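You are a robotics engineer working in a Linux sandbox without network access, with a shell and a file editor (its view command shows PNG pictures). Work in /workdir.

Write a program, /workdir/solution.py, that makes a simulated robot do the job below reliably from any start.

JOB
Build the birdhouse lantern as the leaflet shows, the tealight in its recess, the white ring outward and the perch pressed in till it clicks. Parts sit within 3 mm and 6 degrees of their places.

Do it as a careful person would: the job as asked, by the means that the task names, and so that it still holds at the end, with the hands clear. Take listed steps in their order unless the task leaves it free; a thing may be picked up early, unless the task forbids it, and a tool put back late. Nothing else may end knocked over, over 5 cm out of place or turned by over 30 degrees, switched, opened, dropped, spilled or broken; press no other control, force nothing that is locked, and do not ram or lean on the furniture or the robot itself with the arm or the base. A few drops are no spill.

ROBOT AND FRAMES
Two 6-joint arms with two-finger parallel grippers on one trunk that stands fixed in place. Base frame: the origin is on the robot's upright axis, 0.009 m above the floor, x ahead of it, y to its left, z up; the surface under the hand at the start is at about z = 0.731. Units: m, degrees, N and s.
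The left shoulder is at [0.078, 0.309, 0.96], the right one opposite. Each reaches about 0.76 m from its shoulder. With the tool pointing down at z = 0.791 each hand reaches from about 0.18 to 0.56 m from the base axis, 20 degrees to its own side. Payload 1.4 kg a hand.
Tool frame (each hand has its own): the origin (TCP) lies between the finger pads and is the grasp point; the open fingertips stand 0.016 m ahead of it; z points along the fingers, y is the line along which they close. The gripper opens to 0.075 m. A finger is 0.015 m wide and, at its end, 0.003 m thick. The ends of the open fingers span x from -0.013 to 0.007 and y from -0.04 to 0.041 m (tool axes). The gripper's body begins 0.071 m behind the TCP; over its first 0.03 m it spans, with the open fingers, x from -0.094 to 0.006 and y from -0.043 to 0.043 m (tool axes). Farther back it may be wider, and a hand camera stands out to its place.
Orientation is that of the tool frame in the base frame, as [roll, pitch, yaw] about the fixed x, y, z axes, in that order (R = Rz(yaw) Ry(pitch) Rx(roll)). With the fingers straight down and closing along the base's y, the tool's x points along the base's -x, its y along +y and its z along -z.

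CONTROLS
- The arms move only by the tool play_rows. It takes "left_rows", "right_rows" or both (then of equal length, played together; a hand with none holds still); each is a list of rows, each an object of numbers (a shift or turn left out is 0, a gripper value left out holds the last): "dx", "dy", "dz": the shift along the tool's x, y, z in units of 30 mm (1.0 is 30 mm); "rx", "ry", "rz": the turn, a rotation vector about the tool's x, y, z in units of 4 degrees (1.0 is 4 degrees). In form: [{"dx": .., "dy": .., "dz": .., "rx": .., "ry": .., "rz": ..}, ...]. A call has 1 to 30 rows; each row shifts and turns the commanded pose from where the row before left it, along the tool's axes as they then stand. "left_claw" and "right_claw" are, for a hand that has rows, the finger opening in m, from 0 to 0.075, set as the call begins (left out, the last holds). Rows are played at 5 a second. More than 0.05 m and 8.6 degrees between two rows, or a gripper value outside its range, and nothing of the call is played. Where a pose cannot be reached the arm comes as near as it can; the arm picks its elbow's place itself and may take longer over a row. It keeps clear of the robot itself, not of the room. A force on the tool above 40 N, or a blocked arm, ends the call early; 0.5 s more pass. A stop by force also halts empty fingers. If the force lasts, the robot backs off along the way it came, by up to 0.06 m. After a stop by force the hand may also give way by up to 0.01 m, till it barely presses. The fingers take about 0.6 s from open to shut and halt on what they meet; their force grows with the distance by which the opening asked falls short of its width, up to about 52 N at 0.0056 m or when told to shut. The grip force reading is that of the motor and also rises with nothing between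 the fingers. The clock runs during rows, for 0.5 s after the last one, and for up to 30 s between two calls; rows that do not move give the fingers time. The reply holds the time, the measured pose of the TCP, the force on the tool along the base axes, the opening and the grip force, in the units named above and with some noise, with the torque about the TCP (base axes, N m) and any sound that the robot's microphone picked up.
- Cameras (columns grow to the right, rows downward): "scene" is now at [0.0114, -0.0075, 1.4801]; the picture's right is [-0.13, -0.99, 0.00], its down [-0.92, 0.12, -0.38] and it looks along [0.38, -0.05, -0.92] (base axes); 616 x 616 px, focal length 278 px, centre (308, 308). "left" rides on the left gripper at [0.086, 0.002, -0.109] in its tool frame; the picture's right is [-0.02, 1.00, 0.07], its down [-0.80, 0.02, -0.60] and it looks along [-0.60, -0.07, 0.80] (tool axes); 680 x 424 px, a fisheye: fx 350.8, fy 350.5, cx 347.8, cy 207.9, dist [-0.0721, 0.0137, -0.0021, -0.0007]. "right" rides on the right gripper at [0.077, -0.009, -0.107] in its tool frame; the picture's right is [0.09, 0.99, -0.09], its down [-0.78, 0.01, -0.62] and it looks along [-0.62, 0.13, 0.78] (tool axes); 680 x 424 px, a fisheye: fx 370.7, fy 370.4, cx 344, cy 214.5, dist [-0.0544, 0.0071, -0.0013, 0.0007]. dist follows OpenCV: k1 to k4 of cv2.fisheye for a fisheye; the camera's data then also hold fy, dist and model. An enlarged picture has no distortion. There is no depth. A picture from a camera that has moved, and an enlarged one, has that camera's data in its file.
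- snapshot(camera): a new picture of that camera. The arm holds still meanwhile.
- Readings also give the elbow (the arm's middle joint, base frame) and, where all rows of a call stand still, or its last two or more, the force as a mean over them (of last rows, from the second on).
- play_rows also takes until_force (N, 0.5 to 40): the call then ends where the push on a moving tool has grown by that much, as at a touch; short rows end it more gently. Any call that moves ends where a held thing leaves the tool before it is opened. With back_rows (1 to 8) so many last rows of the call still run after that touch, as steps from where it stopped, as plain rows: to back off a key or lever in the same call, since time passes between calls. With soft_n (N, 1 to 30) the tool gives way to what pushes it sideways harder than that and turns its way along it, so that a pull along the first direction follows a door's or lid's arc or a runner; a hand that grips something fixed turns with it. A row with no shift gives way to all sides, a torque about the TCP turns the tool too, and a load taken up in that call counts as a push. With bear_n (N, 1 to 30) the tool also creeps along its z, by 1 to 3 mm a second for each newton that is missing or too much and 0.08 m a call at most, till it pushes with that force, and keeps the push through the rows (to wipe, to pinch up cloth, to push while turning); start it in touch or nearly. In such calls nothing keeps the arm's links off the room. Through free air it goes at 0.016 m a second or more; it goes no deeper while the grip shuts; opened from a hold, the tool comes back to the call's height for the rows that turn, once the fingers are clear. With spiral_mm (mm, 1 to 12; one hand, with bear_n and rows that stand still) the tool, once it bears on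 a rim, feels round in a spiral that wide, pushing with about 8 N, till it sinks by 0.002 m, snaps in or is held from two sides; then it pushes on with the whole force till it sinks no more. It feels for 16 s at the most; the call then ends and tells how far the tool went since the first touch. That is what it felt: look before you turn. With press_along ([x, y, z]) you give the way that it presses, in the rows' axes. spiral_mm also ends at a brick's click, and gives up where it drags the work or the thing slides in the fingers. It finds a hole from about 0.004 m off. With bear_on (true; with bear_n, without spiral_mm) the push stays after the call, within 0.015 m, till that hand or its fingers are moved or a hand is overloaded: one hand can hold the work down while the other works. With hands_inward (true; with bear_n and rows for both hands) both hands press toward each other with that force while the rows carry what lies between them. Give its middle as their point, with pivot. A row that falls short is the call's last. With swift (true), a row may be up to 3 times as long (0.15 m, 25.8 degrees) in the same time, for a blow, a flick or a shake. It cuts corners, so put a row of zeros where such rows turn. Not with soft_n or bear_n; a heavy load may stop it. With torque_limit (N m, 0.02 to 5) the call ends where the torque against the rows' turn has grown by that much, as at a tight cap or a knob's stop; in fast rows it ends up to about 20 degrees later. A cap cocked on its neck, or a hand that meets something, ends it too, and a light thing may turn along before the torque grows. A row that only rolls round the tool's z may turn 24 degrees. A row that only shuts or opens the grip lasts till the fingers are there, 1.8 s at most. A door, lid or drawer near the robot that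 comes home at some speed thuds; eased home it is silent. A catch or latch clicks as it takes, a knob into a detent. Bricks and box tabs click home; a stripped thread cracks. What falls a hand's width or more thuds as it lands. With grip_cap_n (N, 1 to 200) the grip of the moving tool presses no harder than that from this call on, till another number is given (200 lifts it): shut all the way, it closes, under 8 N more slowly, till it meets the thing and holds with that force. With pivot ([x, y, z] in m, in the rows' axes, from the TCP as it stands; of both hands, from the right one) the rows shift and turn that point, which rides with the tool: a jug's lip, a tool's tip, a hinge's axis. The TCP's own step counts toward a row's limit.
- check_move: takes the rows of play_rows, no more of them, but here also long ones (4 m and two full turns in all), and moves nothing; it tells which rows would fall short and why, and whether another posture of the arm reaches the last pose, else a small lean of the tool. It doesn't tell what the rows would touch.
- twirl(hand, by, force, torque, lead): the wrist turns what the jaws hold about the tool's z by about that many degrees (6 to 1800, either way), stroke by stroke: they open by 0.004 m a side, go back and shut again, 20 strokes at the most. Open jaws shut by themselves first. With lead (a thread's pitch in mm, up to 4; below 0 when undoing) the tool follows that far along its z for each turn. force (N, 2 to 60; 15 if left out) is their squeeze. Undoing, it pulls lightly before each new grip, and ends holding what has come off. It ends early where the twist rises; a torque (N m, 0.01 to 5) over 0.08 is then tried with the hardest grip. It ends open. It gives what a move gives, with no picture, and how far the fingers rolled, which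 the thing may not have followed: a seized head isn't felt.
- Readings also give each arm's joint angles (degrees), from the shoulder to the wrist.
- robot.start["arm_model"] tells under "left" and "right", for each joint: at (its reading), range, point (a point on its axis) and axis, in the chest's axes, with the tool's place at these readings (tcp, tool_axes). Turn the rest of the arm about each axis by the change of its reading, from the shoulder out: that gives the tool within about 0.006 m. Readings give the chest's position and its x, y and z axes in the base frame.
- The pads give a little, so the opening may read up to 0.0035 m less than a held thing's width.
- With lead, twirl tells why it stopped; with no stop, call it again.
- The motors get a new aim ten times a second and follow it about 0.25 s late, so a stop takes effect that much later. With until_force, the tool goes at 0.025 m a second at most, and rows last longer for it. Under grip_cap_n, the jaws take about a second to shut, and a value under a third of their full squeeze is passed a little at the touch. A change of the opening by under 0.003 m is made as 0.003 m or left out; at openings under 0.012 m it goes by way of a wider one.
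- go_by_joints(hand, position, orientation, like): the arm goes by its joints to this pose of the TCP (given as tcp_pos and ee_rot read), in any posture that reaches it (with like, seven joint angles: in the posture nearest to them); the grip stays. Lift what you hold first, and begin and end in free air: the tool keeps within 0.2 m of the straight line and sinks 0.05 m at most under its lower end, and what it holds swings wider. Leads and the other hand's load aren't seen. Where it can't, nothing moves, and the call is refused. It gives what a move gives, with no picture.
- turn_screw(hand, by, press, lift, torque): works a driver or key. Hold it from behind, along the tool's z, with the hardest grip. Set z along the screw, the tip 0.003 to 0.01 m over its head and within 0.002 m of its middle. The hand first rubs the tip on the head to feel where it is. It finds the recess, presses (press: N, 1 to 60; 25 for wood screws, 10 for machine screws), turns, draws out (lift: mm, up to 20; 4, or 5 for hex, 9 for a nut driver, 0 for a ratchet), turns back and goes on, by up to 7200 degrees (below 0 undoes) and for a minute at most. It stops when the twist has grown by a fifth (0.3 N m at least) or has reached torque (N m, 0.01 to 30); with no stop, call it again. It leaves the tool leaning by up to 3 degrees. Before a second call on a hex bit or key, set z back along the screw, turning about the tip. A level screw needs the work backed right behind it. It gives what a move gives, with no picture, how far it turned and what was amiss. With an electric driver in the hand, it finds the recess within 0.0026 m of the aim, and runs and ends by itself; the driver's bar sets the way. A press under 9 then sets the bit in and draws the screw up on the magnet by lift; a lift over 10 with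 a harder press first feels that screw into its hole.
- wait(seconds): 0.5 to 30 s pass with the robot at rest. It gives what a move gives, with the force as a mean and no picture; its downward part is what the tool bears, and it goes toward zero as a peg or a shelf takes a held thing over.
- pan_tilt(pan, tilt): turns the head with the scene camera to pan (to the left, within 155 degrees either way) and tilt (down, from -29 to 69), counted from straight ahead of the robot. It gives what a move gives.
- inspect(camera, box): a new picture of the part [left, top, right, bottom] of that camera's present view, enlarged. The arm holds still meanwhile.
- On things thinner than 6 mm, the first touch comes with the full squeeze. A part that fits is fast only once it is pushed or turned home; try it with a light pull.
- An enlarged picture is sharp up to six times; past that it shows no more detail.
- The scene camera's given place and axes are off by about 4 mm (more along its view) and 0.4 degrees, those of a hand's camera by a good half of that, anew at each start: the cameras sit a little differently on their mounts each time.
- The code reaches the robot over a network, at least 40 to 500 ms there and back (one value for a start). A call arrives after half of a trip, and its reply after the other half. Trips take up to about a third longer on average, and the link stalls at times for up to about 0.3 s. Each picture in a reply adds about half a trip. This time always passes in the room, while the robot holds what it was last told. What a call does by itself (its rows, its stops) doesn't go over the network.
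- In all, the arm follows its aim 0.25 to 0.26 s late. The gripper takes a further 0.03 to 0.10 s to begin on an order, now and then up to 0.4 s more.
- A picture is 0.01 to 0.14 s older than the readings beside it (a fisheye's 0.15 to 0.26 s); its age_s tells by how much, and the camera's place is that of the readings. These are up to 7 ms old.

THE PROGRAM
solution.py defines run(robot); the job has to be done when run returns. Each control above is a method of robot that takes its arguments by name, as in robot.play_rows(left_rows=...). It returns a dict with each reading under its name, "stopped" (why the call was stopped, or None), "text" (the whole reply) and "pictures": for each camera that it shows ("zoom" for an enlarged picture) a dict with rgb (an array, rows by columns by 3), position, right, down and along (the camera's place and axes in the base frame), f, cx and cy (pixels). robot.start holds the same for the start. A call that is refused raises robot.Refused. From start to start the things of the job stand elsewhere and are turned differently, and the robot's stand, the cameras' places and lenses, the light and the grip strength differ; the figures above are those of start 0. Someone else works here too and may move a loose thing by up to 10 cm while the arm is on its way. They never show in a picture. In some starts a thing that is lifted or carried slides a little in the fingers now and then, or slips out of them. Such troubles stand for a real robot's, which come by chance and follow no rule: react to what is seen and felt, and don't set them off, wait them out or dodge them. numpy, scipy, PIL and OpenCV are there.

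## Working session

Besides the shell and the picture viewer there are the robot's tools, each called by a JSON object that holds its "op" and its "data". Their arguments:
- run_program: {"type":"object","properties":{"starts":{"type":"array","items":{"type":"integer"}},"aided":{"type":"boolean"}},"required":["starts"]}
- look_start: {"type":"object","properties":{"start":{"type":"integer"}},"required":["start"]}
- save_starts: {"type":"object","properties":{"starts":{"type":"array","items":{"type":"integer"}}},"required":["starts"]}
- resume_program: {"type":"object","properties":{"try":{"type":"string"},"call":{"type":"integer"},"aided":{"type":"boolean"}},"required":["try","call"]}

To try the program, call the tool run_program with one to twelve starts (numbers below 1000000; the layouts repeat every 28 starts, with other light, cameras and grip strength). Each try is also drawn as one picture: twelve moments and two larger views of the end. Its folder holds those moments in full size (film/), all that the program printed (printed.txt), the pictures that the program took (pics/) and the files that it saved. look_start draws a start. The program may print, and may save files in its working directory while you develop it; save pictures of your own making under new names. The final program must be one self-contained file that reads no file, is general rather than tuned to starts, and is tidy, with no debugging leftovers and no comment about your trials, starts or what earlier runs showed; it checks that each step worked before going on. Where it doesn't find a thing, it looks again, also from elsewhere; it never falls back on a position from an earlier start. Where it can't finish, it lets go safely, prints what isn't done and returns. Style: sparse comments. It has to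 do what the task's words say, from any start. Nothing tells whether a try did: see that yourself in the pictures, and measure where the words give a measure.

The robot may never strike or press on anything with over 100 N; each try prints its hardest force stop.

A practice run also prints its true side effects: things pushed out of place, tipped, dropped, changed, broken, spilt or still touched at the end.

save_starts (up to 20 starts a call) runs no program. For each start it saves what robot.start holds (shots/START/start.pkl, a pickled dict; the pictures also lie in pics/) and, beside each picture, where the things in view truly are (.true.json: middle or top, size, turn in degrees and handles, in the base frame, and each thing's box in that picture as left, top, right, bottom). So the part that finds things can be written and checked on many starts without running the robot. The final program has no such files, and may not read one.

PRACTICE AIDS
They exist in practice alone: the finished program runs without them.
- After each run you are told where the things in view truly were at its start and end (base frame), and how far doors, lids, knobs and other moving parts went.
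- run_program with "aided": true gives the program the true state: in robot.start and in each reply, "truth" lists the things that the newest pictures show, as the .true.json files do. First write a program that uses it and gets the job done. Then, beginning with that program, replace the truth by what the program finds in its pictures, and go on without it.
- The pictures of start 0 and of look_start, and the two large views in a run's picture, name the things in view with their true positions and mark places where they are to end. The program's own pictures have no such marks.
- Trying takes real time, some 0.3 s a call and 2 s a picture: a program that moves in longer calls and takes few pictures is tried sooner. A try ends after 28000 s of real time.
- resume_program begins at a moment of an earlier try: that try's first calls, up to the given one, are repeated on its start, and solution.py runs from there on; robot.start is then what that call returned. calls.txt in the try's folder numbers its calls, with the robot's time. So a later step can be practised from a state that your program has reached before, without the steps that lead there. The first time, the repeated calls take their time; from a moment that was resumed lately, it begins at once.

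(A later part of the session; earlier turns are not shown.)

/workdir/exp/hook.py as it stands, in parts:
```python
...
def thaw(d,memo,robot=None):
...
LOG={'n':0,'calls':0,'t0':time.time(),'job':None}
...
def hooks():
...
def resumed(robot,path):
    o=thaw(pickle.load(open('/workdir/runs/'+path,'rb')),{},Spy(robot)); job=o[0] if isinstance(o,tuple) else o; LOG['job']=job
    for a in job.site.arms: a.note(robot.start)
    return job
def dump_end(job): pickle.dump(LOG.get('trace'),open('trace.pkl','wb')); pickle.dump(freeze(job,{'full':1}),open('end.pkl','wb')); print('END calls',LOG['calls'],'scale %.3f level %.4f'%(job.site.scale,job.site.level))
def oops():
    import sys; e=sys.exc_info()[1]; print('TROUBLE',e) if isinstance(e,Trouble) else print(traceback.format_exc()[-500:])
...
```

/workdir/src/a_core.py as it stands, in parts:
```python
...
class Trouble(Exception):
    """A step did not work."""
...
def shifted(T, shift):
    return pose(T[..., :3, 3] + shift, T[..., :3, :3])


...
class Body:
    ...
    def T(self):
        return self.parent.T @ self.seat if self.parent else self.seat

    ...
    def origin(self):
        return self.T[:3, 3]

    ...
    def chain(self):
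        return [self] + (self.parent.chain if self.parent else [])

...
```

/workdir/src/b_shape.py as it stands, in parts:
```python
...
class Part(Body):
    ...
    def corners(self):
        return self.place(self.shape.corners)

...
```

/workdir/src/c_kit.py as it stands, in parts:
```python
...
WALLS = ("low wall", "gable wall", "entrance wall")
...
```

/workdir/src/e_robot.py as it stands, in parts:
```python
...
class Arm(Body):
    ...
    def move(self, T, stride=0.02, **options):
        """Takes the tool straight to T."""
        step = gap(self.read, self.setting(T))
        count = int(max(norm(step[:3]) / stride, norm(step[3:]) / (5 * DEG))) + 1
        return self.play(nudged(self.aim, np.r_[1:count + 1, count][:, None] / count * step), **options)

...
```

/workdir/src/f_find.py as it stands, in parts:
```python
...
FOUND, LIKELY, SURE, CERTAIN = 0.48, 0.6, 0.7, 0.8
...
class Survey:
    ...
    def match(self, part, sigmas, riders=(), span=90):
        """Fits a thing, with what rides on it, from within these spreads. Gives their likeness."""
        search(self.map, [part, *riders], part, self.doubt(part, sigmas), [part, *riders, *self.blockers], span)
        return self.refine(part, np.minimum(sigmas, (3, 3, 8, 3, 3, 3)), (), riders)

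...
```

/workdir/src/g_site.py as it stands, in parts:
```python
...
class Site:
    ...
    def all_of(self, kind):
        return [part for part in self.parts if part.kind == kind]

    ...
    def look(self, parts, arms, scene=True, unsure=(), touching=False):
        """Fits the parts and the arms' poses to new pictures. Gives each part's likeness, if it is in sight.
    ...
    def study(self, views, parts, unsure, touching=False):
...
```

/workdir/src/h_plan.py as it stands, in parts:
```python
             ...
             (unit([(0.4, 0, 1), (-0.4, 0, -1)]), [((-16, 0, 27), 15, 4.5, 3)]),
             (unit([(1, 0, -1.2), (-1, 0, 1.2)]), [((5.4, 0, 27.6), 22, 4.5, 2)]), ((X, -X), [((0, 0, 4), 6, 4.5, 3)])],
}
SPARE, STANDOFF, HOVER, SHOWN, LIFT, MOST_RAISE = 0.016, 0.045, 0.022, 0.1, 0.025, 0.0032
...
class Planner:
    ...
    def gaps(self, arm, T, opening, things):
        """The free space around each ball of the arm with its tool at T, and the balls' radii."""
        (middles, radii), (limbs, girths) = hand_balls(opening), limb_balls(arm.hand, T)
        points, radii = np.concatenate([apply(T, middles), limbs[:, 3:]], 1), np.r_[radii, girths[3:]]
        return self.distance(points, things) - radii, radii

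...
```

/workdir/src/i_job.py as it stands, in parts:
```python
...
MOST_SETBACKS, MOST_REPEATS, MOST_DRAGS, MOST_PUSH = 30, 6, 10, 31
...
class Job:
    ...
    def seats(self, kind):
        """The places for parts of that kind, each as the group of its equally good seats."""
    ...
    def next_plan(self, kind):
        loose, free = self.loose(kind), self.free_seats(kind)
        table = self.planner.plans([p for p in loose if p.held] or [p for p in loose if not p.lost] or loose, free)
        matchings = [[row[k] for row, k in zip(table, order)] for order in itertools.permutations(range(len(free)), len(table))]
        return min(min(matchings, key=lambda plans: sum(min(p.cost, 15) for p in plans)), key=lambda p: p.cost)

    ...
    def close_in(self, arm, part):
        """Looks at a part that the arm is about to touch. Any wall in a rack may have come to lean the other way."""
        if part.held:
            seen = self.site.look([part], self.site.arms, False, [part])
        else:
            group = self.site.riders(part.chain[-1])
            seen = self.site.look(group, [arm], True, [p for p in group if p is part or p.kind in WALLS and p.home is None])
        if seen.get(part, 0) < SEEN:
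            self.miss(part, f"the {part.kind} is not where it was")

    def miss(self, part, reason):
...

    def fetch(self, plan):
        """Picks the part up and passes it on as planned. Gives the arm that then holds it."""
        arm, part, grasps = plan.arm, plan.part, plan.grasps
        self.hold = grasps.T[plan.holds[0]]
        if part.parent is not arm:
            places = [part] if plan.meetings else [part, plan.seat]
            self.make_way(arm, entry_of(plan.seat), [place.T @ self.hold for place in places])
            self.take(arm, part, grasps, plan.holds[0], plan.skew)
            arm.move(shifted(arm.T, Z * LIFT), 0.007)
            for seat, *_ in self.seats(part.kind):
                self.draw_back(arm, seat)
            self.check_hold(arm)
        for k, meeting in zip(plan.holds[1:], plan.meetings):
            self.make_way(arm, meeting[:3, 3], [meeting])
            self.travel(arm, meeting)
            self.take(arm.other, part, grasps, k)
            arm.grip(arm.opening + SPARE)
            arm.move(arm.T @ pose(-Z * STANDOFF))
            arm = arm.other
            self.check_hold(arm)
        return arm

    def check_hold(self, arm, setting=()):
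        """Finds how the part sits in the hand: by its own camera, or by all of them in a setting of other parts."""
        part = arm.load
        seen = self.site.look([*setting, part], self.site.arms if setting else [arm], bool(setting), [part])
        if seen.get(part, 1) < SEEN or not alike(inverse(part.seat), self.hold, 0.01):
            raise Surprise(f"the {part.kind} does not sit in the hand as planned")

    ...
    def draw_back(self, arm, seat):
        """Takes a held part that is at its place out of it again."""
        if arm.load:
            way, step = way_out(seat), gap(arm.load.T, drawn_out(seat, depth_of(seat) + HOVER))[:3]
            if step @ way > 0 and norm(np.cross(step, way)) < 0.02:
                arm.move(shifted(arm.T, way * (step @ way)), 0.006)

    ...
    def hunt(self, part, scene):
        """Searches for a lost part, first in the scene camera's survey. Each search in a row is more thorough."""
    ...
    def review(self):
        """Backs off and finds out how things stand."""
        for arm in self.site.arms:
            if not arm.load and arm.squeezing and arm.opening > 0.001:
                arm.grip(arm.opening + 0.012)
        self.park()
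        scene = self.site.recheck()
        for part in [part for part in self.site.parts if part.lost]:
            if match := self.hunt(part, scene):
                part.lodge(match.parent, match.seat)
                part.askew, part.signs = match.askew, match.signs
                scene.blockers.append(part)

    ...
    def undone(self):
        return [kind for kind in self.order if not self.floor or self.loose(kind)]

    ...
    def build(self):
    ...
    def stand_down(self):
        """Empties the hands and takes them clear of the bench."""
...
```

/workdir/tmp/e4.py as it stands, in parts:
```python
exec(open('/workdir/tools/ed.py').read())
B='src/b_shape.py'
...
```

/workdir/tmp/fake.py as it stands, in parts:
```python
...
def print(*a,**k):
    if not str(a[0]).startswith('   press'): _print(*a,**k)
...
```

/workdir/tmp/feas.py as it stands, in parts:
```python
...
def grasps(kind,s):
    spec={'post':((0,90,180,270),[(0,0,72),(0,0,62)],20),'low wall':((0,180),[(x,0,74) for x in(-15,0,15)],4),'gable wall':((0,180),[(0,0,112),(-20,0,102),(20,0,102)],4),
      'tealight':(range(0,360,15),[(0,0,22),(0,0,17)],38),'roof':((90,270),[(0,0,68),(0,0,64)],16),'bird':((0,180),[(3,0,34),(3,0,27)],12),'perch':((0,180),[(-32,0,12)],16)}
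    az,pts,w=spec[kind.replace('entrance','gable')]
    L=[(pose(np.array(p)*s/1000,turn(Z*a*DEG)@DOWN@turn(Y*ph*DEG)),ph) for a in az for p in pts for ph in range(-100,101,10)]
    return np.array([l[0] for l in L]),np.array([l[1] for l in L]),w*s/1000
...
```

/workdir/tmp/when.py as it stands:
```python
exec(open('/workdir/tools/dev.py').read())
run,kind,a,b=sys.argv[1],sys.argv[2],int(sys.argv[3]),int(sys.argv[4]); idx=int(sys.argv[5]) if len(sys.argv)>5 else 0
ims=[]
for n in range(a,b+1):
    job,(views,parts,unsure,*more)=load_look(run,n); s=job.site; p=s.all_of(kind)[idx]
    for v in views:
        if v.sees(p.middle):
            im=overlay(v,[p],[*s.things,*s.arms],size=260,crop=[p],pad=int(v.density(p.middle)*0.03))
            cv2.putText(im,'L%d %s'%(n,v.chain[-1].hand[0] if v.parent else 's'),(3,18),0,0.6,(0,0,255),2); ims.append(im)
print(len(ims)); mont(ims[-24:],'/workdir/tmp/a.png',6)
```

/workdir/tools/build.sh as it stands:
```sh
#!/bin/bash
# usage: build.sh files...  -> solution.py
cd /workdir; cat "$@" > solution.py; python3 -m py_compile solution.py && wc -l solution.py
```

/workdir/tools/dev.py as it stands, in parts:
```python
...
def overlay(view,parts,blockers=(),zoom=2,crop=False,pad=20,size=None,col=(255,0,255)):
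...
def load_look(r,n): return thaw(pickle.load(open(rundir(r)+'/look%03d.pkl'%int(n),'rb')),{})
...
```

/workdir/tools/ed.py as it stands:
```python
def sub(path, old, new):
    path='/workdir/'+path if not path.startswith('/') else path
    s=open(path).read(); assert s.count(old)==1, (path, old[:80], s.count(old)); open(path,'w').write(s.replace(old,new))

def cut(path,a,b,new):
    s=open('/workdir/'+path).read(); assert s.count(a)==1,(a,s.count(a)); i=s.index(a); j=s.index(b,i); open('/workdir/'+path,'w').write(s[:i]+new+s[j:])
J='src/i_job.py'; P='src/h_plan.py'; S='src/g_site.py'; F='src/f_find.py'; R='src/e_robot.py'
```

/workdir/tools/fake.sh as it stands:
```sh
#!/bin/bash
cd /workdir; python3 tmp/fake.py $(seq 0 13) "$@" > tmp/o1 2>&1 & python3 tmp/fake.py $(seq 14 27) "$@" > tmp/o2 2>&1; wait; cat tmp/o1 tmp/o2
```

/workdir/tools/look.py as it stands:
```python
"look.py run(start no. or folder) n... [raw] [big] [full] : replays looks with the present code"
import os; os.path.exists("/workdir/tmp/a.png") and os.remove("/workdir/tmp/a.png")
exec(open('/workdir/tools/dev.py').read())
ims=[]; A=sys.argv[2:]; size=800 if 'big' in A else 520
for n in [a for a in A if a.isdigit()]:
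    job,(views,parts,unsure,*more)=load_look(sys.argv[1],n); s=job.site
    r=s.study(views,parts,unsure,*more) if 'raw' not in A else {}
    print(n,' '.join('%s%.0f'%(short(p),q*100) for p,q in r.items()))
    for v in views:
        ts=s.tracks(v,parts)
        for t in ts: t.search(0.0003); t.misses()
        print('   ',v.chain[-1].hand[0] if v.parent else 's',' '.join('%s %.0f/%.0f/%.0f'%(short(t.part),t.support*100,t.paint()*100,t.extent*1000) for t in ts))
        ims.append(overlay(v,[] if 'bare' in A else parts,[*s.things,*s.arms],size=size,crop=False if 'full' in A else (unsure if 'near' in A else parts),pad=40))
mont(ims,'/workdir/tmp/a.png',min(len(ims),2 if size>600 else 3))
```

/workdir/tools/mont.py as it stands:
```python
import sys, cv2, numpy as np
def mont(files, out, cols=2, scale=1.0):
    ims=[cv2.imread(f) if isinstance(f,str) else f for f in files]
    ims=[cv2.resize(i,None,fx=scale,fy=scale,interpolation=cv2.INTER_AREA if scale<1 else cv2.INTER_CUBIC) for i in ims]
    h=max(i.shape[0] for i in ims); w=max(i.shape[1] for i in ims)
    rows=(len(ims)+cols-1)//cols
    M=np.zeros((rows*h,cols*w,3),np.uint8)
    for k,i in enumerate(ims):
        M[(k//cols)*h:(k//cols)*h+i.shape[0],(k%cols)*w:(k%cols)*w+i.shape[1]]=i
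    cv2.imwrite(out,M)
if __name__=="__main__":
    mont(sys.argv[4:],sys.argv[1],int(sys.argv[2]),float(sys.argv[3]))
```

View /workdir/tmp/a.png

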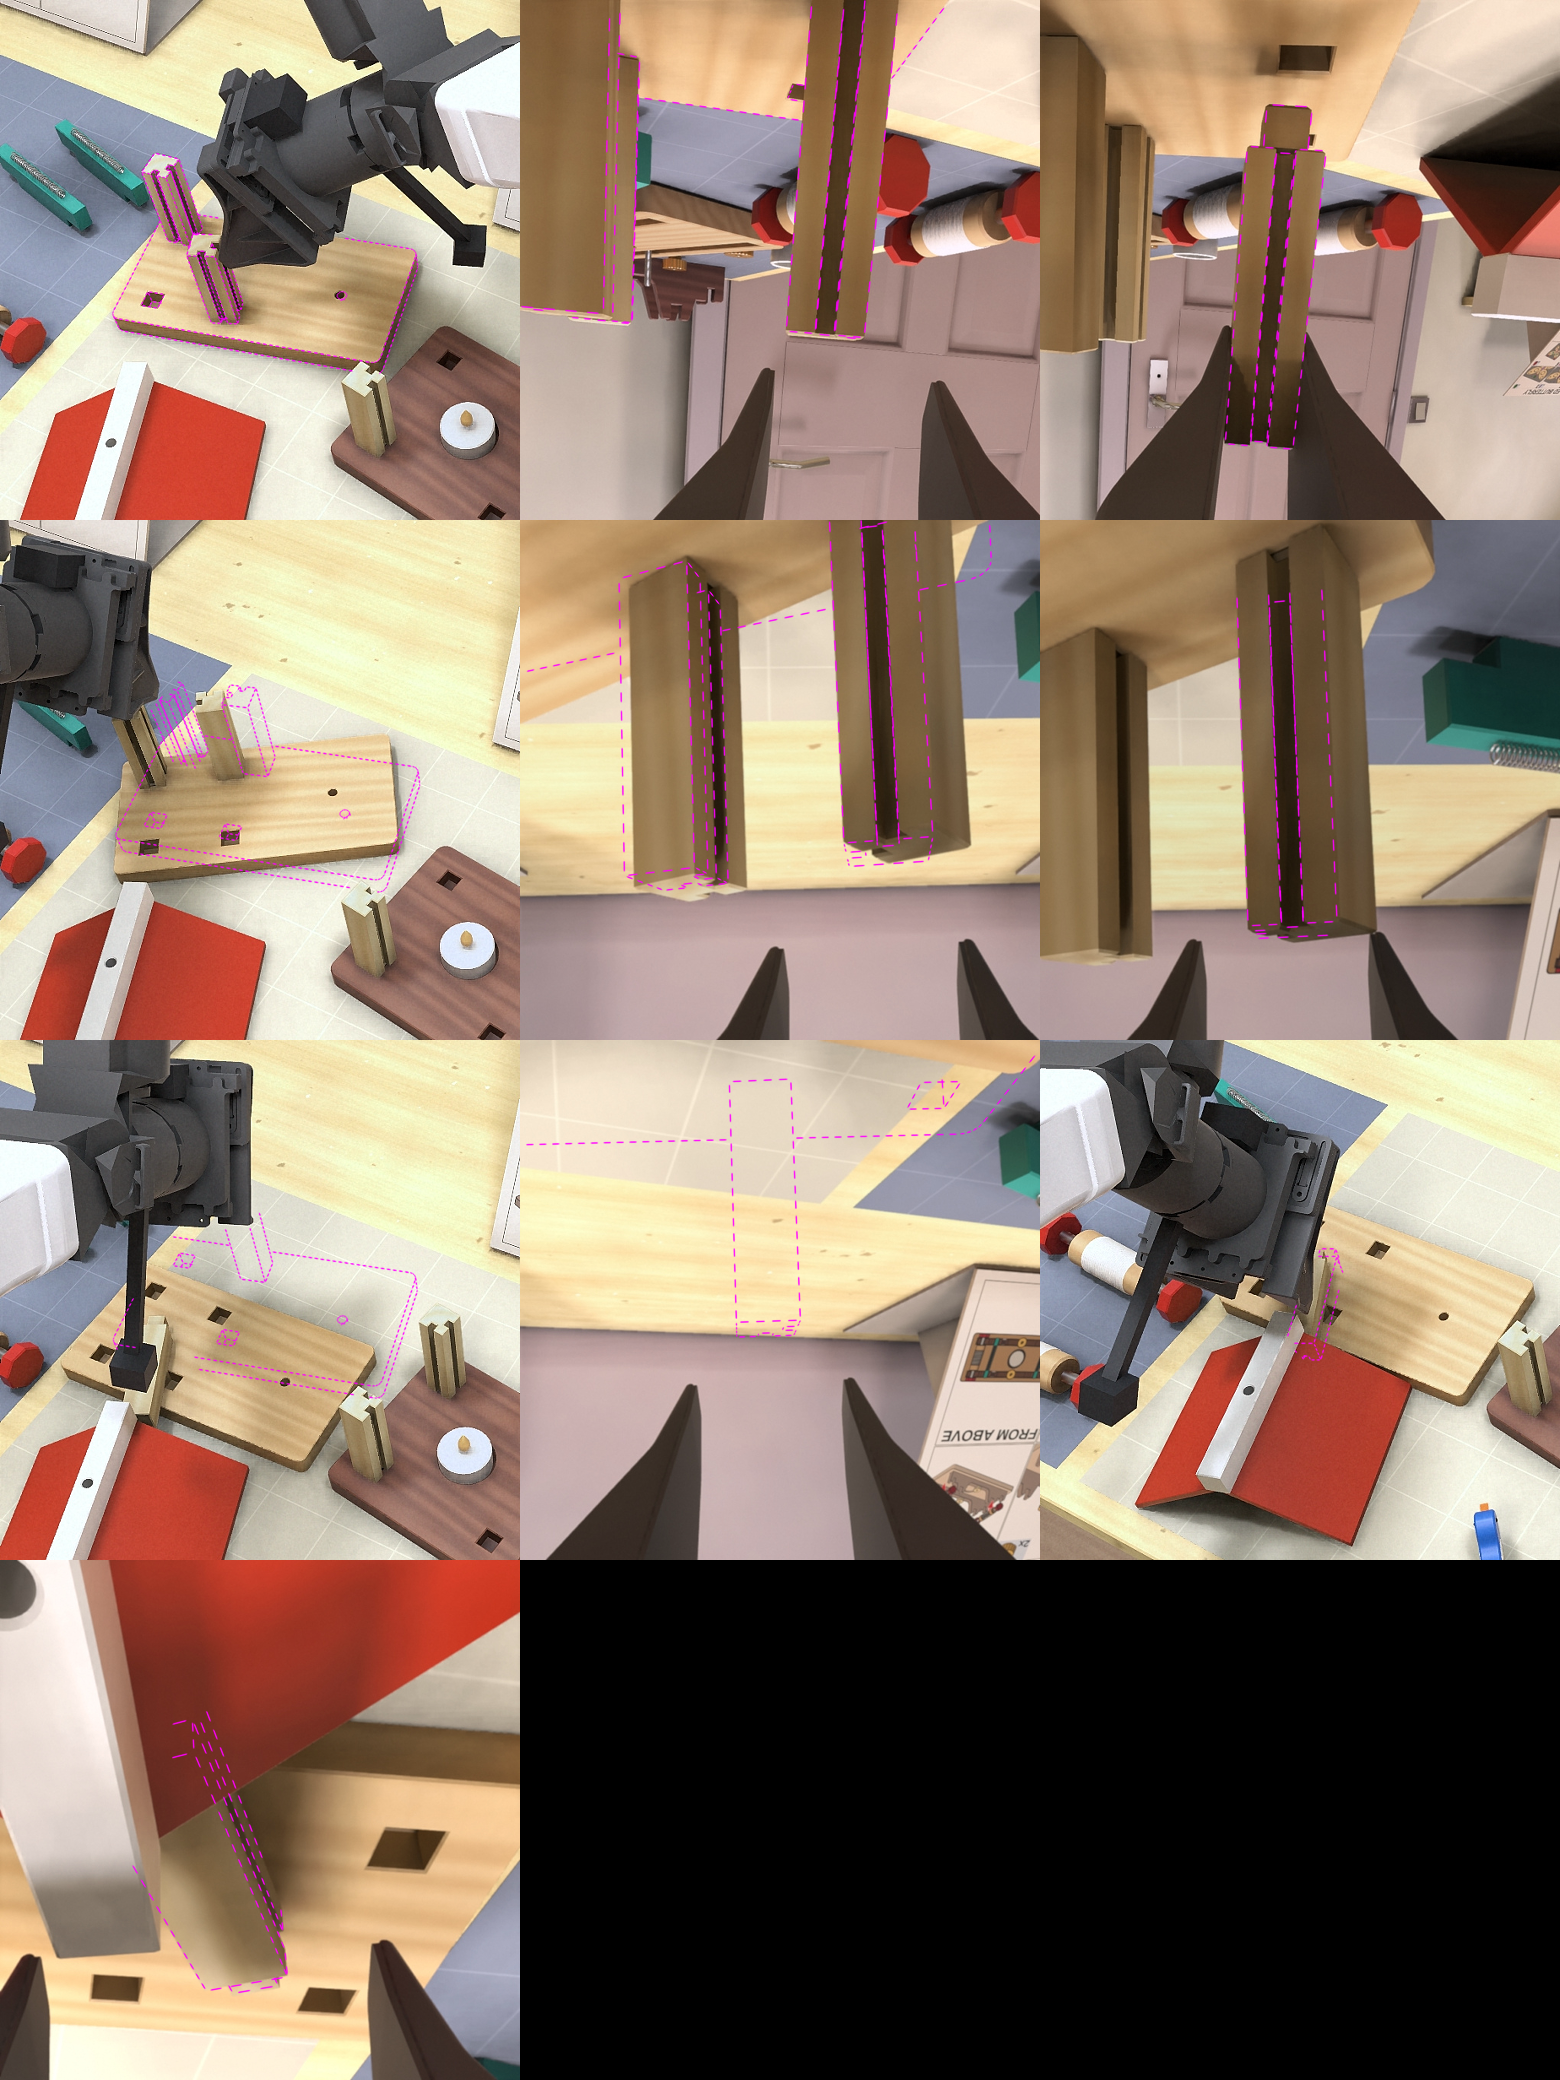

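```bash
cd /workdir && python tmp/when.py 063_start230 "post rack" 24 36; sed -n 168,182p runs/063_start230/calls.txt | cut -c1-150; cat tools/tr.py | head -20; python - <<'E'
import re,glob,collections
v=collections.defaultdict(list)
for f in glob.glob('/workdir/runs/0[56]*_start*/log.txt'):
    for l in open(f):
        m=re.match(r' L(\d+) c\d+ (\w+) .*?(posR|walR)(\d+)',l)
        if m: v[m[3],'s' in m[2]].append((int(m[4]),f.split('/')[-2][:3]+'_'+f.split('start')[1].split('/')[0]+':'+m[1]))
for k,x in v.items(): print(k,len(x),sorted(x)[:12])
E
```

```text
9
168 267.4 s inspect
169 269.0 s play_rows
170 269.1 s inspect
171 270.5 s play_rows
172 271.8 s play_rows
173 272.8 s play_rows
174 274.0 s play_rows
175 275.6 s play_rows
176 275.8 s inspect
177 281.4 s play_rows
178 281.6 s inspect
179 281.8 s inspect
180 282.0 s inspect
181 283.7 s play_rows
182 284.8 s play_rows
"tr.py run hand from to: readings per call"
exec(open('/workdir/tools/dev.py').read())
tr=pickle.load(open(rundir(sys.argv[1])+'/trace.pkl','rb')); h={'l':'left','r':'right'}[sys.argv[2]]
for c in range(int(sys.argv[3]),int(sys.argv[4])+1):
    if c in tr:
        r=tr[c]; T=tool_of(r,h); g=gap(T,r[h+'_aim'])
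        print(c,'%.1f %.1f %.1f'%tuple(T[:3,3]*1000),'lead %.1f %.1f %.1f|%.1f %.1f %.1f'%(*g[:3]*1000,*g[3:]/DEG),'F %.0f %.0f %.0f'%tuple(r[h+'_wrist_force']),'w %.1f %.0fN'%(r[h+'_grip_width']*1000,r[h+'_grasp_force']))
('posR', True) 119 [(37, '063_230:32'), (85, '062_202:42'), (86, '062_202:41'), (89, '060_82:47'), (90, '060_82:37'), (92, '059_81:21'), (92, '059_81:29'), (93, '059_63:30'), (93, '059_63:38'), (93, '060_66:30'), (93, '060_82:29'), (94, '059_63:10')]
('walR', True) 142 [(45, '060_74:62'), (61, '060_74:63'), (72, '063_242:70'), (73, '063_242:78'), (79, '060_82:63'), (79, '062_217:75'), (80, '062_202:60'), (80, '063_248:104'), (80, '063_248:86'), (81, '061_71:2'), (81, '062_202:78'), (81, '062_214:79')]
```

View /workdir/tmp/a.png

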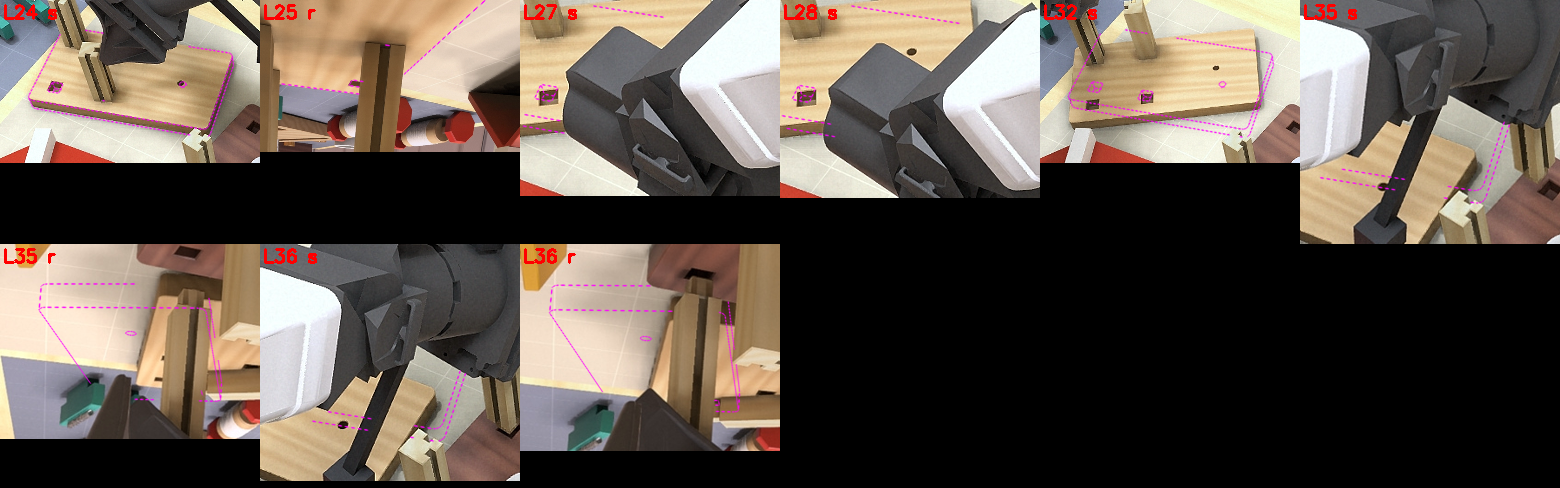

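```bash
cd /workdir && python tools/tr.py 063_start230 r 166 181; python tools/tr.py 063_start230 l 204 214; cat src/e_robot.py | sed -n 95,214p; python - <<'E'
exec(open('/workdir/tools/dev.py').read())
ims=[]
for n in (25,26,34):
    job,(views,parts,unsure,*more)=load_look('063_start230',n); s=job.site; s.study(views,parts,unsure,*more)
    ims.append(overlay(views[0],s.all_of('post rack')+s.all_of('post'),[*s.things,*s.arms],size=520))
    a=views[0].chain[-1]
    if n==25:
        p=parts[0]; T=p.T@job.hold
        for t in s.parts:
            g,r=job.planner.gaps(a,T[None],0.036,[t]); 
            if g.min()<0.02: print(t.kind,t.origin.round(3),(g[0][r>.005].min()*1000).round(1),(g[0][r<.005].min()*1000).round(1))
mont(ims,'/workdir/tmp/a.png',3)
E
```

```text
166 608.3 42.5 856.3 lead 2.1 -1.3 -0.4|0.0 -0.4 -0.1 F -6 -2 0 w 35.4 0N
169 618.3 46.0 837.7 lead -7.9 -4.8 18.2|-0.0 -0.3 0.0 F 2 1 0 w 35.4 0N
171 622.4 59.3 814.1 lead -3.4 -14.1 21.4|0.1 -0.3 -3.2 F -6 -2 1 w 35.4 0N
172 619.4 60.9 812.5 lead 2.2 -0.3 1.3|0.2 -0.7 -0.0 F 6 3 -3 w 35.4 0N
173 622.0 62.1 818.5 lead -1.8 0.5 -2.7|-0.2 0.5 0.6 F -7 -3 2 w 35.4 0N
174 622.5 61.7 819.5 lead -0.8 1.3 -0.2|0.0 -0.1 0.5 F -5 -2 0 w 19.0 52N
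175 622.3 61.8 843.1 lead -0.6 1.2 -23.8|0.0 -0.0 0.5 F -2 -1 -0 w 19.0 51N
177 461.2 -139.6 857.7 lead 160.4 203.1 -13.2|0.0 7.4 127.0 F 1 -1 0 w 19.0 51N
181 459.6 -135.8 839.6 lead 2.3 -3.5 18.2|-1.8 -1.4 -0.8 F 0 0 1 w 19.0 51N
204 674.8 116.1 886.0 lead 0.2 -1.2 -0.0|-0.3 0.2 0.3 F 1 -1 1 w 35.7 0N
207 682.0 115.8 865.5 lead -7.0 -0.9 20.5|-0.2 -0.5 -0.2 F -6 1 1 w 35.7 0N
209 692.4 110.8 843.8 lead -10.0 4.9 20.1|-0.1 0.3 0.4 F -8 2 0 w 35.7 0N
210 692.9 110.0 843.9 lead 0.1 0.2 -2.2|-0.1 0.3 -0.0 F -0 -0 1 w 17.0 51N
211 692.3 109.1 865.1 lead 0.7 1.1 -23.4|-0.3 -0.1 0.1 F -6 2 -2 w 17.0 50N
213 545.9 -87.2 873.1 lead 147.0 197.3 -6.4|-0.6 0.2 15.4 F -0 -0 1 w 17.0 51N
        J = np.vstack([self.rates(arm.hand, arm.read) for arm in arms])
        return J @ self.covariance @ J.T

    def learn(self, arms, before, after):
        """Takes in the poses that a look gave the arms, and how it narrowed their doubt."""
        J = np.vstack([self.rates(arm.hand, arm.read) for arm in arms])
        gain = self.covariance @ J.T @ np.linalg.inv(before)
        self.state += gain @ (np.concatenate([gap(arm.read, arm.T) for arm in arms]) - J @ self.state)
        narrowed = self.covariance - gain @ (before - after) @ gain.T
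        self.covariance = (narrowed + narrowed.T) / 2

    def take_scale(self):
        """The factor by which the scene camera's world has to grow; it then counts as done."""
        factor, self.state[4] = 1 / (1 + self.state[4]), 0
        return factor


class Arm(Body):
    """One arm. Its pose is the true one of its tool, as far as that is known."""

    def __init__(self, hand, robot, errors):
        super().__init__(np.eye(4))
        self.hand, self.robot, self.errors = hand, robot, errors
        self.load, self.other, self.squeezing = None, None, False
        self.note(robot.start)
        self.aim, self.mount = self.read, Body(np.eye(4), self)
        self.lens = self.mounted(robot.start["pictures"][hand])

    def note(self, reply):
        angles = reply[self.hand + "_ee_rot"]
        self.read = pose(reply[self.hand + "_tcp_pos"], Rotation.from_euler("xyz", angles, degrees=True).as_matrix())
        self.opening, self.force = reply[self.hand + "_grip_width"], np.array(reply[self.hand + "_wrist_force"])
        self.reckon()

    def reckon(self):
        self.seat = nudged(self.read, self.errors.offset(self.hand, self.read))

    def at(self, T):
        double = copy.copy(self)
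        double.seat = T
        return double

    def setting(self, T):
        """The reading at which the tool truly is at T."""
        read = T
        for _ in range(3):
            read = nudged(T, -self.errors.offset(self.hand, read))
        return read

    def mounted(self, picture):
        view = View.of(picture)
        view.seat, view.parent = inverse(self.read) @ view.seat, self.mount
        return view

    def backlash(self):
        """How far a touch may move the tool within the play of its wrist, as a covariance."""
        moves = joint_moves(self.hand, self.read)[3:] * DEG
        return moves.T @ moves

    def hides(self, points, eye):
        middles, radii = limb_balls(self.hand, self.T)
        rays = unit(points - eye)
        along = np.clip(rays @ (middles - eye).T, 0.03, norm(points - eye)[:, None])
        hidden = (norm(eye + along[..., None] * rays[:, None] - middles) < radii).any(1)
        for part in hand_parts(self.opening, self):
            hidden[~hidden] = part.hides(points[~hidden], eye + 0.02 * rays[~hidden])
        return hidden

    def distance(self, points):
        middles, radii = limb_balls(self.hand, self.T)
        limbs = (norm(points[..., None, :] - middles) - radii).min(-1)
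        return np.min([limbs] + [part.distance(points) for part in hand_parts(self.opening, self)], 0)

    def rows(self, aims):
        poses = np.array([self.aim, *aims])
        steps = inverse(poses[:-1]) @ poses[1:]
        return [dict(zip(("dx", "dy", "dz", "rx", "ry", "rz"), map(float, row)))
                for row in np.c_[steps[:, :3, 3] / 0.03, turn_vector(steps[:, :3, :3]) / (4 * DEG)]]

    def play(self, *paths, **options):
        """Sends the commanded pose along a path, and that of the other arm along a second. Gives the last reply."""
        arms = (self, self.other)
        for first in range(0, len(paths[0]), 30):
            legs = {arm: path[first:first + 30] for arm, path in zip(arms, paths)}
            reply = self.robot.play_rows(**{arm.hand + "_rows": arm.rows(leg) for arm, leg in legs.items()}, **options)
            cut = reply["stopped"] or "out of reach" in reply["text"]
            for arm in arms:
                arm.note(reply)
                if arm in legs:
                    arm.aim = arm.read if cut else legs[arm][-1]
            for arm in arms:
                if arm.load and (arm.opening < 0.001 or arm is self and "left the tool" in str(reply["stopped"])):
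                    kind = arm.load.kind
                    arm.load.lose(fall=1.0)
                    raise Trouble(f"the {kind} slipped out of the fingers")
            if cut:
                break
        return reply

    def move(self, T, stride=0.02, **options):
        """Takes the tool straight to T."""
        step = gap(self.read, self.setting(T))
        count = int(max(norm(step[:3]) / stride, norm(step[3:]) / (5 * DEG))) + 1
        return self.play(nudged(self.aim, np.r_[1:count + 1, count][:, None] / count * step), **options)

    def steer(self, T, points=((0, 0, 0),), within=0.0008, tries=3):
        """Moves to T and works against the joints' friction till these points of the tool are in place."""
        for _ in range(tries):
            if self.move(T)["stopped"]:
                raise Trouble(f"the {self.hand} hand met something")
            if norm((apply(self.T, points) - apply(T, points)) * (1, 1, 0.5)).max() < within:
                break

    def ease(self, *ways):
        """Rocks the tool a little along each of these directions."""
        self.play([shifted(self.aim, way * reach) for way in ways for reach in (0.002, -0.002, 0.0012, -0.0006, 0)])

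    def grip(self, opening, force=200):
        self.squeezing = opening == 0
        return self.play([self.aim] * 2, **{self.hand + "_claw": float(np.clip(opening, 0, WIDE_OPEN))}, grip_cap_n=force)
floor [ 0.466 -0.085  0.748] 15.5 33.5
post [0.612 0.063 0.764] 28.6 7.0
post [0.67  0.034 0.763] 28.6 15.7
```

View /workdir/tmp/a.png

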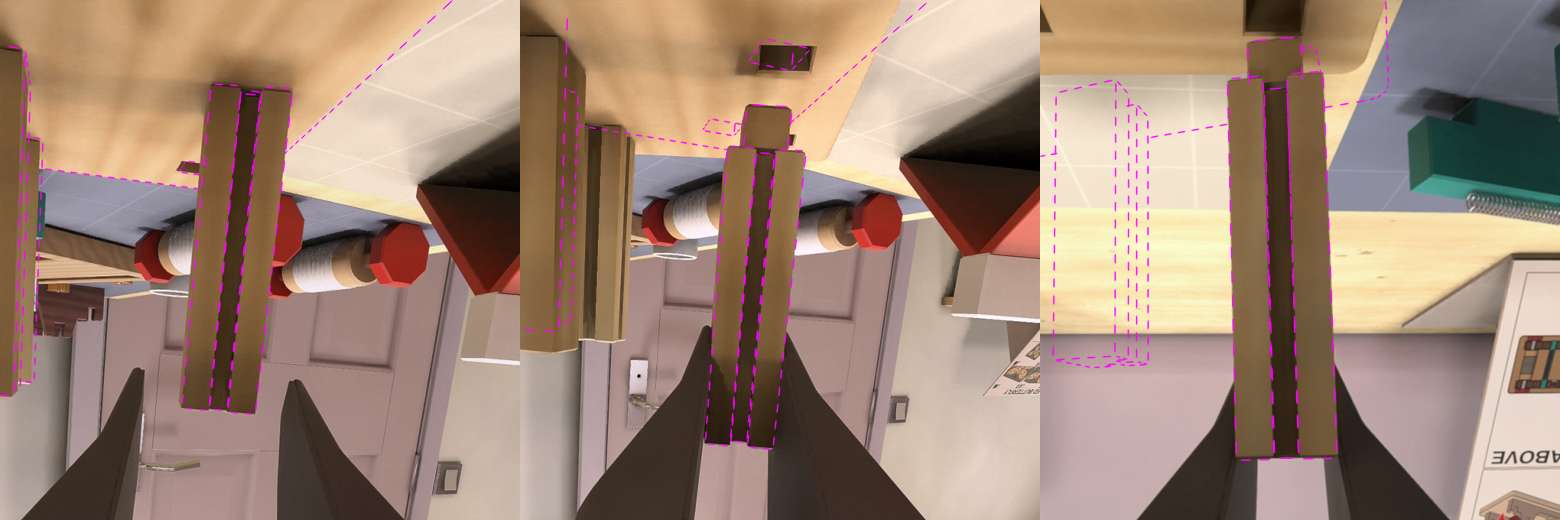

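```bash
cd /workdir && python - <<'E'
exec(open('/workdir/tools/ed.py').read())
sub(J,'''            seen = self.site.look(group, [arm], True, [p for p in group if p is part or p.kind in WALLS and p.home is None])
''','''            seen = self.site.look(group, [arm], True, [p for p in group if p is part or p.kind in WALLS and p.home is None])
            if part.parent and seen.get(part.chain[-1], 1) < LIKELY:
                raise Trouble(f"the {part.chain[-1].kind} is not where it was")
''')
sub(J,'''            arm.move(shifted(arm.T, Z * LIFT), 0.007)
            for seat, *_ in self.seats(part.kind):
                self.draw_back(arm, seat)
            self.check_hold(arm)
''','''            self.lift(arm, part)
''')
sub(J,'''    def fetch(self, plan):''','''    def lift(self, arm, part):
        """Raises the part clear of where it stood, also if it hangs lower in the hand than planned."""
        height = part.corners[:, 2].min() + LIFT
        arm.move(shifted(arm.T, Z * LIFT), 0.007)
        for seat, *_ in self.seats(part.kind):
            self.draw_back(arm, seat)
        try:
            self.check_hold(arm)
        finally:
            if (short := height - part.corners[:, 2].min()) > 0.005:
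                arm.move(shifted(arm.T, Z * min(short, LIFT)), 0.007)

    def fetch(self, plan):''')
sub(J,'''        for part in [part for part in self.site.parts if part.lost]:
            if match := self.hunt(part, scene):''','''        for part in [part for part in self.site.parts if part.lost]:
            if (self.hunts[part] < 2 or part.kind == self.undone()[0]) and (match := self.hunt(part, scene)):''')
sub(P,'''((X, -X), [((0, 0, 4), 6, 4.5, 3)])],''','''((X, -X), [((0, 0, 6.5), 13, 4.5, 3)])],''')
E
python tools/look.py 060_start74 62 63 full; cat exp/t3.py; ls runs/063_start242/job*; python - <<'E'
exec(open('/workdir/tools/dev.py').read())
job,_=thaw(pickle.load(open('/workdir/runs/063_start242/job681.pkl','rb')),{})
p=job.next_plan('bird'); print(p.cost,p.arm.hand,p.grasps.contacts[p.holds]*1000,p.grasps.T[p.holds[0]], (abs(p.grasps.contacts[:,2]-0.0067)<.001).sum())
E
```

```text
62 walR42 gab33 ent13 low20
    s walR 44/100/754 gab 13/62/435 ent 21/27/500 low 29/14/404
    r walR 33/100/368 gab 36/52/258 ent 30/12/246 low 35/32/327
63 walR70 gab94 ent29 low28
    s walR 48/100/794 gab 39/78/432 ent 25/30/484 low 36/21/381
    r walR 73/100/724 gab 96/83/402 ent 57/11/315 low 48/34/358

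def run(robot):
    hooks()
    job=resumed(robot,'060_start71/end.pkl'); LOG['calls']=728
    globals().update(MOST_SETBACKS=9,MOST_REPEATS=2)
    try: job.tidy()
    except Exception: oops()
    job.stand_down(); dump_end(job)
runs/063_start242/job017.pkl
runs/063_start242/job056.pkl
runs/063_start242/job093.pkl
runs/063_start242/job130.pkl
runs/063_start242/job169.pkl
runs/063_start242/job223.pkl
runs/063_start242/job240.pkl
runs/063_start242/job249.pkl
runs/063_start242/job267.pkl
runs/063_start242/job277.pkl
runs/063_start242/job295.pkl
runs/063_start242/job304.pkl
runs/063_start242/job364.pkl
runs/063_start242/job424.pkl
runs/063_start242/job469.pkl
runs/063_start242/job486.pkl
runs/063_start242/job496.pkl
runs/063_start242/job540.pkl
runs/063_start242/job551.pkl
runs/063_start242/job597.pkl
runs/063_start242/job620.pkl
runs/063_start242/job667.pkl
runs/063_start242/job672.pkl
runs/063_start242/job681.pkl
runs/063_start242/job693.pkl
runs/063_start242/job704.pkl
runs/063_start242/job715.pkl
runs/063_start242/job747.pkl
8.2346348408781 right [[ 0.      0.      6.6789]
 [11.3028  0.     41.101 ]] [[ 0.     -1.      0.      0.    ]
 [-0.      0.     -1.      0.0115]
 [ 1.      0.     -0.      0.0087]
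 [ 0.      0.      0.      1.    ]] 37
```

View /workdir/tmp/a.png

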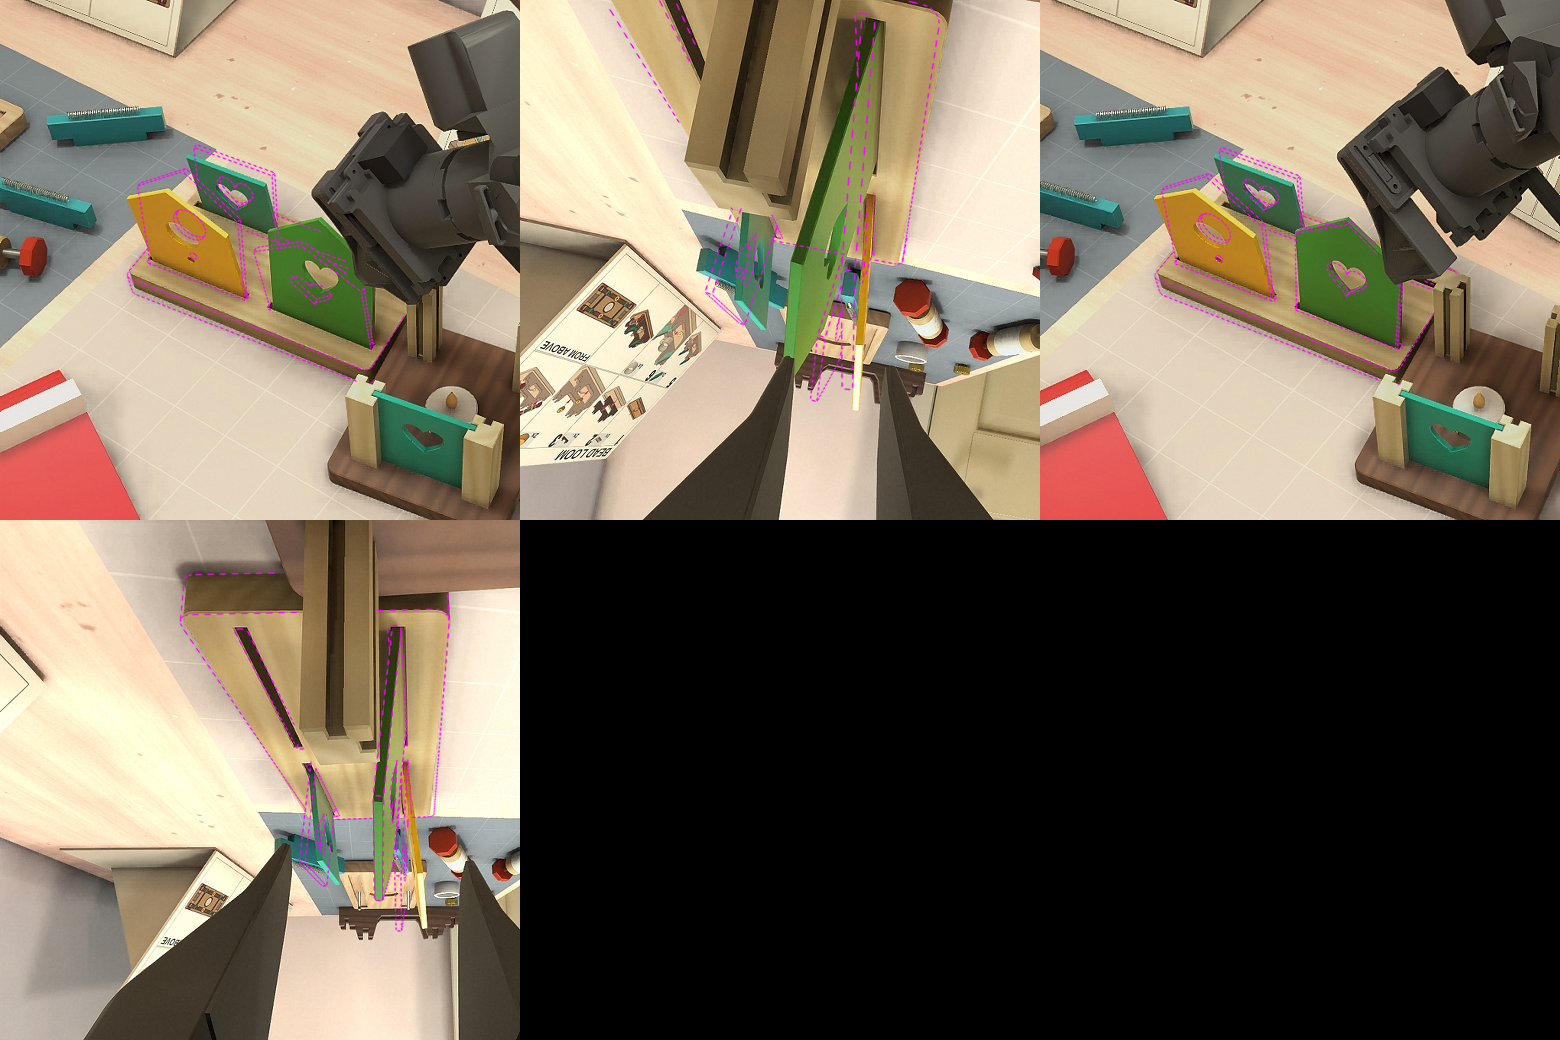

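```bash
cd /workdir && cat > exp/t4.py <<'E'

def run(robot):
    hooks()
    job=resumed(robot,'063_start242/job681.pkl'); LOG['calls']=681
    globals().update(MOST_SETBACKS=5,MOST_REPEATS=1)
    try: job.build()
    except Exception: oops()
    job.stand_down(); print('UNDONE',job.undone()); dump_end(job)
E
tools/build.sh src/*.py exp/hook.py exp/t4.py; (nohup bash tools/fake.sh > tmp/fake_all.txt 2>&1 &) ; echo started
```

```text
2875 solution.py
started
```

{"op": "resume_program", "data": {"try": "063_start242", "call": 681}}

```text
start 242: the program ran to its end; ended at 1103 s after 59 calls; force stops 0; side effects: none; picture: runs/064_start242/film.png
truly, at the start (base frame, m): birdhouse floor middle [0.523, -0.062, 0.741], turned 152.0 degrees; corner post middle [0.419, -0.338, 0.785], turned 57.0 degrees; corner post middle [0.367, -0.294, 0.785], turned 148.0 degrees; corner post middle [0.459, -0.291, 0.785], turned 137.0 degrees; corner post middle [0.407, -0.247, 0.785], turned -32.0 degrees; entrance wall middle [0.698, 0.16, 0.802], turned 64.0 degrees; low wall middle [0.707, 0.027, 0.779], turned -116.0 degrees; low wall middle [0.758, 0.131, 0.779], turned -116.0 degrees; gable wall middle [0.647, 0.056, 0.802], turned 64.0 degrees; roof middle [0.548, 0.181, 0.772], turned 52.0 degrees; wooden bird middle [0.35, 0.027, 0.758], turned -25.0 degrees; battery tealight middle [0.308, -0.167, 0.752], turned -88.0 degrees; perch middle [0.386, -0.068, 0.74], turned -100.0 degrees; post rack middle [0.447, -0.253, 0.741], turned 49.0 degrees; bead handle middle [0.344, -0.444, 0.751], turned -30.0 degrees; warp roller middle [0.655, 0.399, 0.748], turned -54.0 degrees
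truly, at the end (base frame, m): birdhouse floor middle [0.565, -0.103, 0.741], turned 132.0 degrees; corner post middle [0.562, -0.036, 0.785], turned 40.0 degrees; corner post middle [0.499, -0.095, 0.785], turned 135.0 degrees; corner post middle [0.569, -0.171, 0.785], turned -138.0 degrees; corner post middle [0.632, -0.112, 0.785], turned -46.0 degrees; entrance wall middle [0.534, -0.133, 0.813], turned -48.0 degrees; low wall middle [0.53, -0.065, 0.791], turned -137.0 degrees; gable wall middle [0.597, -0.075, 0.813], turned -47.0 degrees; roof middle [0.567, -0.103, 0.861], turned 133.0 degrees; wooden bird middle [0.564, -0.099, 0.913], turned -47.0 degrees; battery tealight middle [0.565, -0.103, 0.763], turned -96.0 degrees; perch middle [0.52, -0.146, 0.791], turned -48.0 degrees; napkin holder middle [0.131, -0.411, 0.747], turned -128.0 degrees; bead handle middle [0.309, -0.549, 0.751], turned -46.0 degrees; bead handle middle [0.344, -0.444, 0.751], turned -30.0 degrees; leaflet middle [0.328, -0.818, 0.861], turned -127.0 degrees
```

```bash
cd /workdir && grep -v "miss " runs/064_start242/log.txt | cut -c1-150; sleep 560
```

```text
PLAN c681 t1035 cpu10 bird 8.2 right [[0.0, 0.0, 7.0], [11.0, 0.0, 41.0]] pitch 0 80 skew 0/0 slide 0.001 [0. 0.] 
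 L1 c686 sr bir67 r[-1.2 -3.8 -2.0 | -1.0 0.2 -0.7] bir[-0.4 -0.0 0.0 | -0.0 -0.0 -0.1]
 L2 c688 r bir65
  grip c690 11.8 mm 56.7 N
 L3 c692 r bir*63 bir*[2.4 -0.8 -1.1 | 0.6 -1.3 -0.6]
 L4 c697 lr bir*78 bir*[-0.2 0.2 0.5 | 0.6 -0.0 0.2]
 L5 c700 lr bir*90
  grip c704 12.7 mm 57.3 N
 L6 c707 l bir*95 bir*[-1.1 -0.2 0.4 | 0.5 -2.0 -0.3]
 L7 c712 slr flo99 gab74 ent93 low91 pos92 pos91 pos97 pos82 roo93 per92 tea4 bir*74 r[1.0 1.7 2.8 | 0.7 -0.2 0.2] flo[-2.3 0.7 -0.2 | 0.0 -0.0 -0.0] 
 L8 c716 slr flo98 gab75 ent94 low91 pos94 pos90 pos91 pos82 roo93 per92 tea6 bir*72 bir*[-0.4 0.0 0.2 | -0.2 0.7 -0.2]
 L9 c720 lr gab74 ent96 pos91 pos93 pos82 roo93 per83 bir*70 bir*[-0.0 0.3 0.2 | -0.1 0.2 0.6]
 L10 c723 lr gab75 ent97 pos94 pos92 pos82 roo93 per84 bir*61 l[2.9 2.9 0.2 | -0.2 0.2 1.7] bir*[0.4 0.2 -0.2 | 0.3 -0.1 0.4]
 L11 c725 s flo99 ent94 low91 pos92 pos91 pos94 roo90 bir72 per93 tea4 roo[2.0 0.6 3.0 | 0.1 0.1 -0.2]
ROOF off 0.4
 L12 c728 lr gab77 ent96 pos93 pos89 pos82 roo93 bir82 per83 l[-0.8 -1.1 -0.7 | 0.2 -0.1 -0.1] roo[-1.8 -0.2 -2.6 | -0.3 -0.1 0.4] bir[0.2 -1.1 -0.2 |
UNDONE []
END calls 740 scale 1.028 level 0.7329
```

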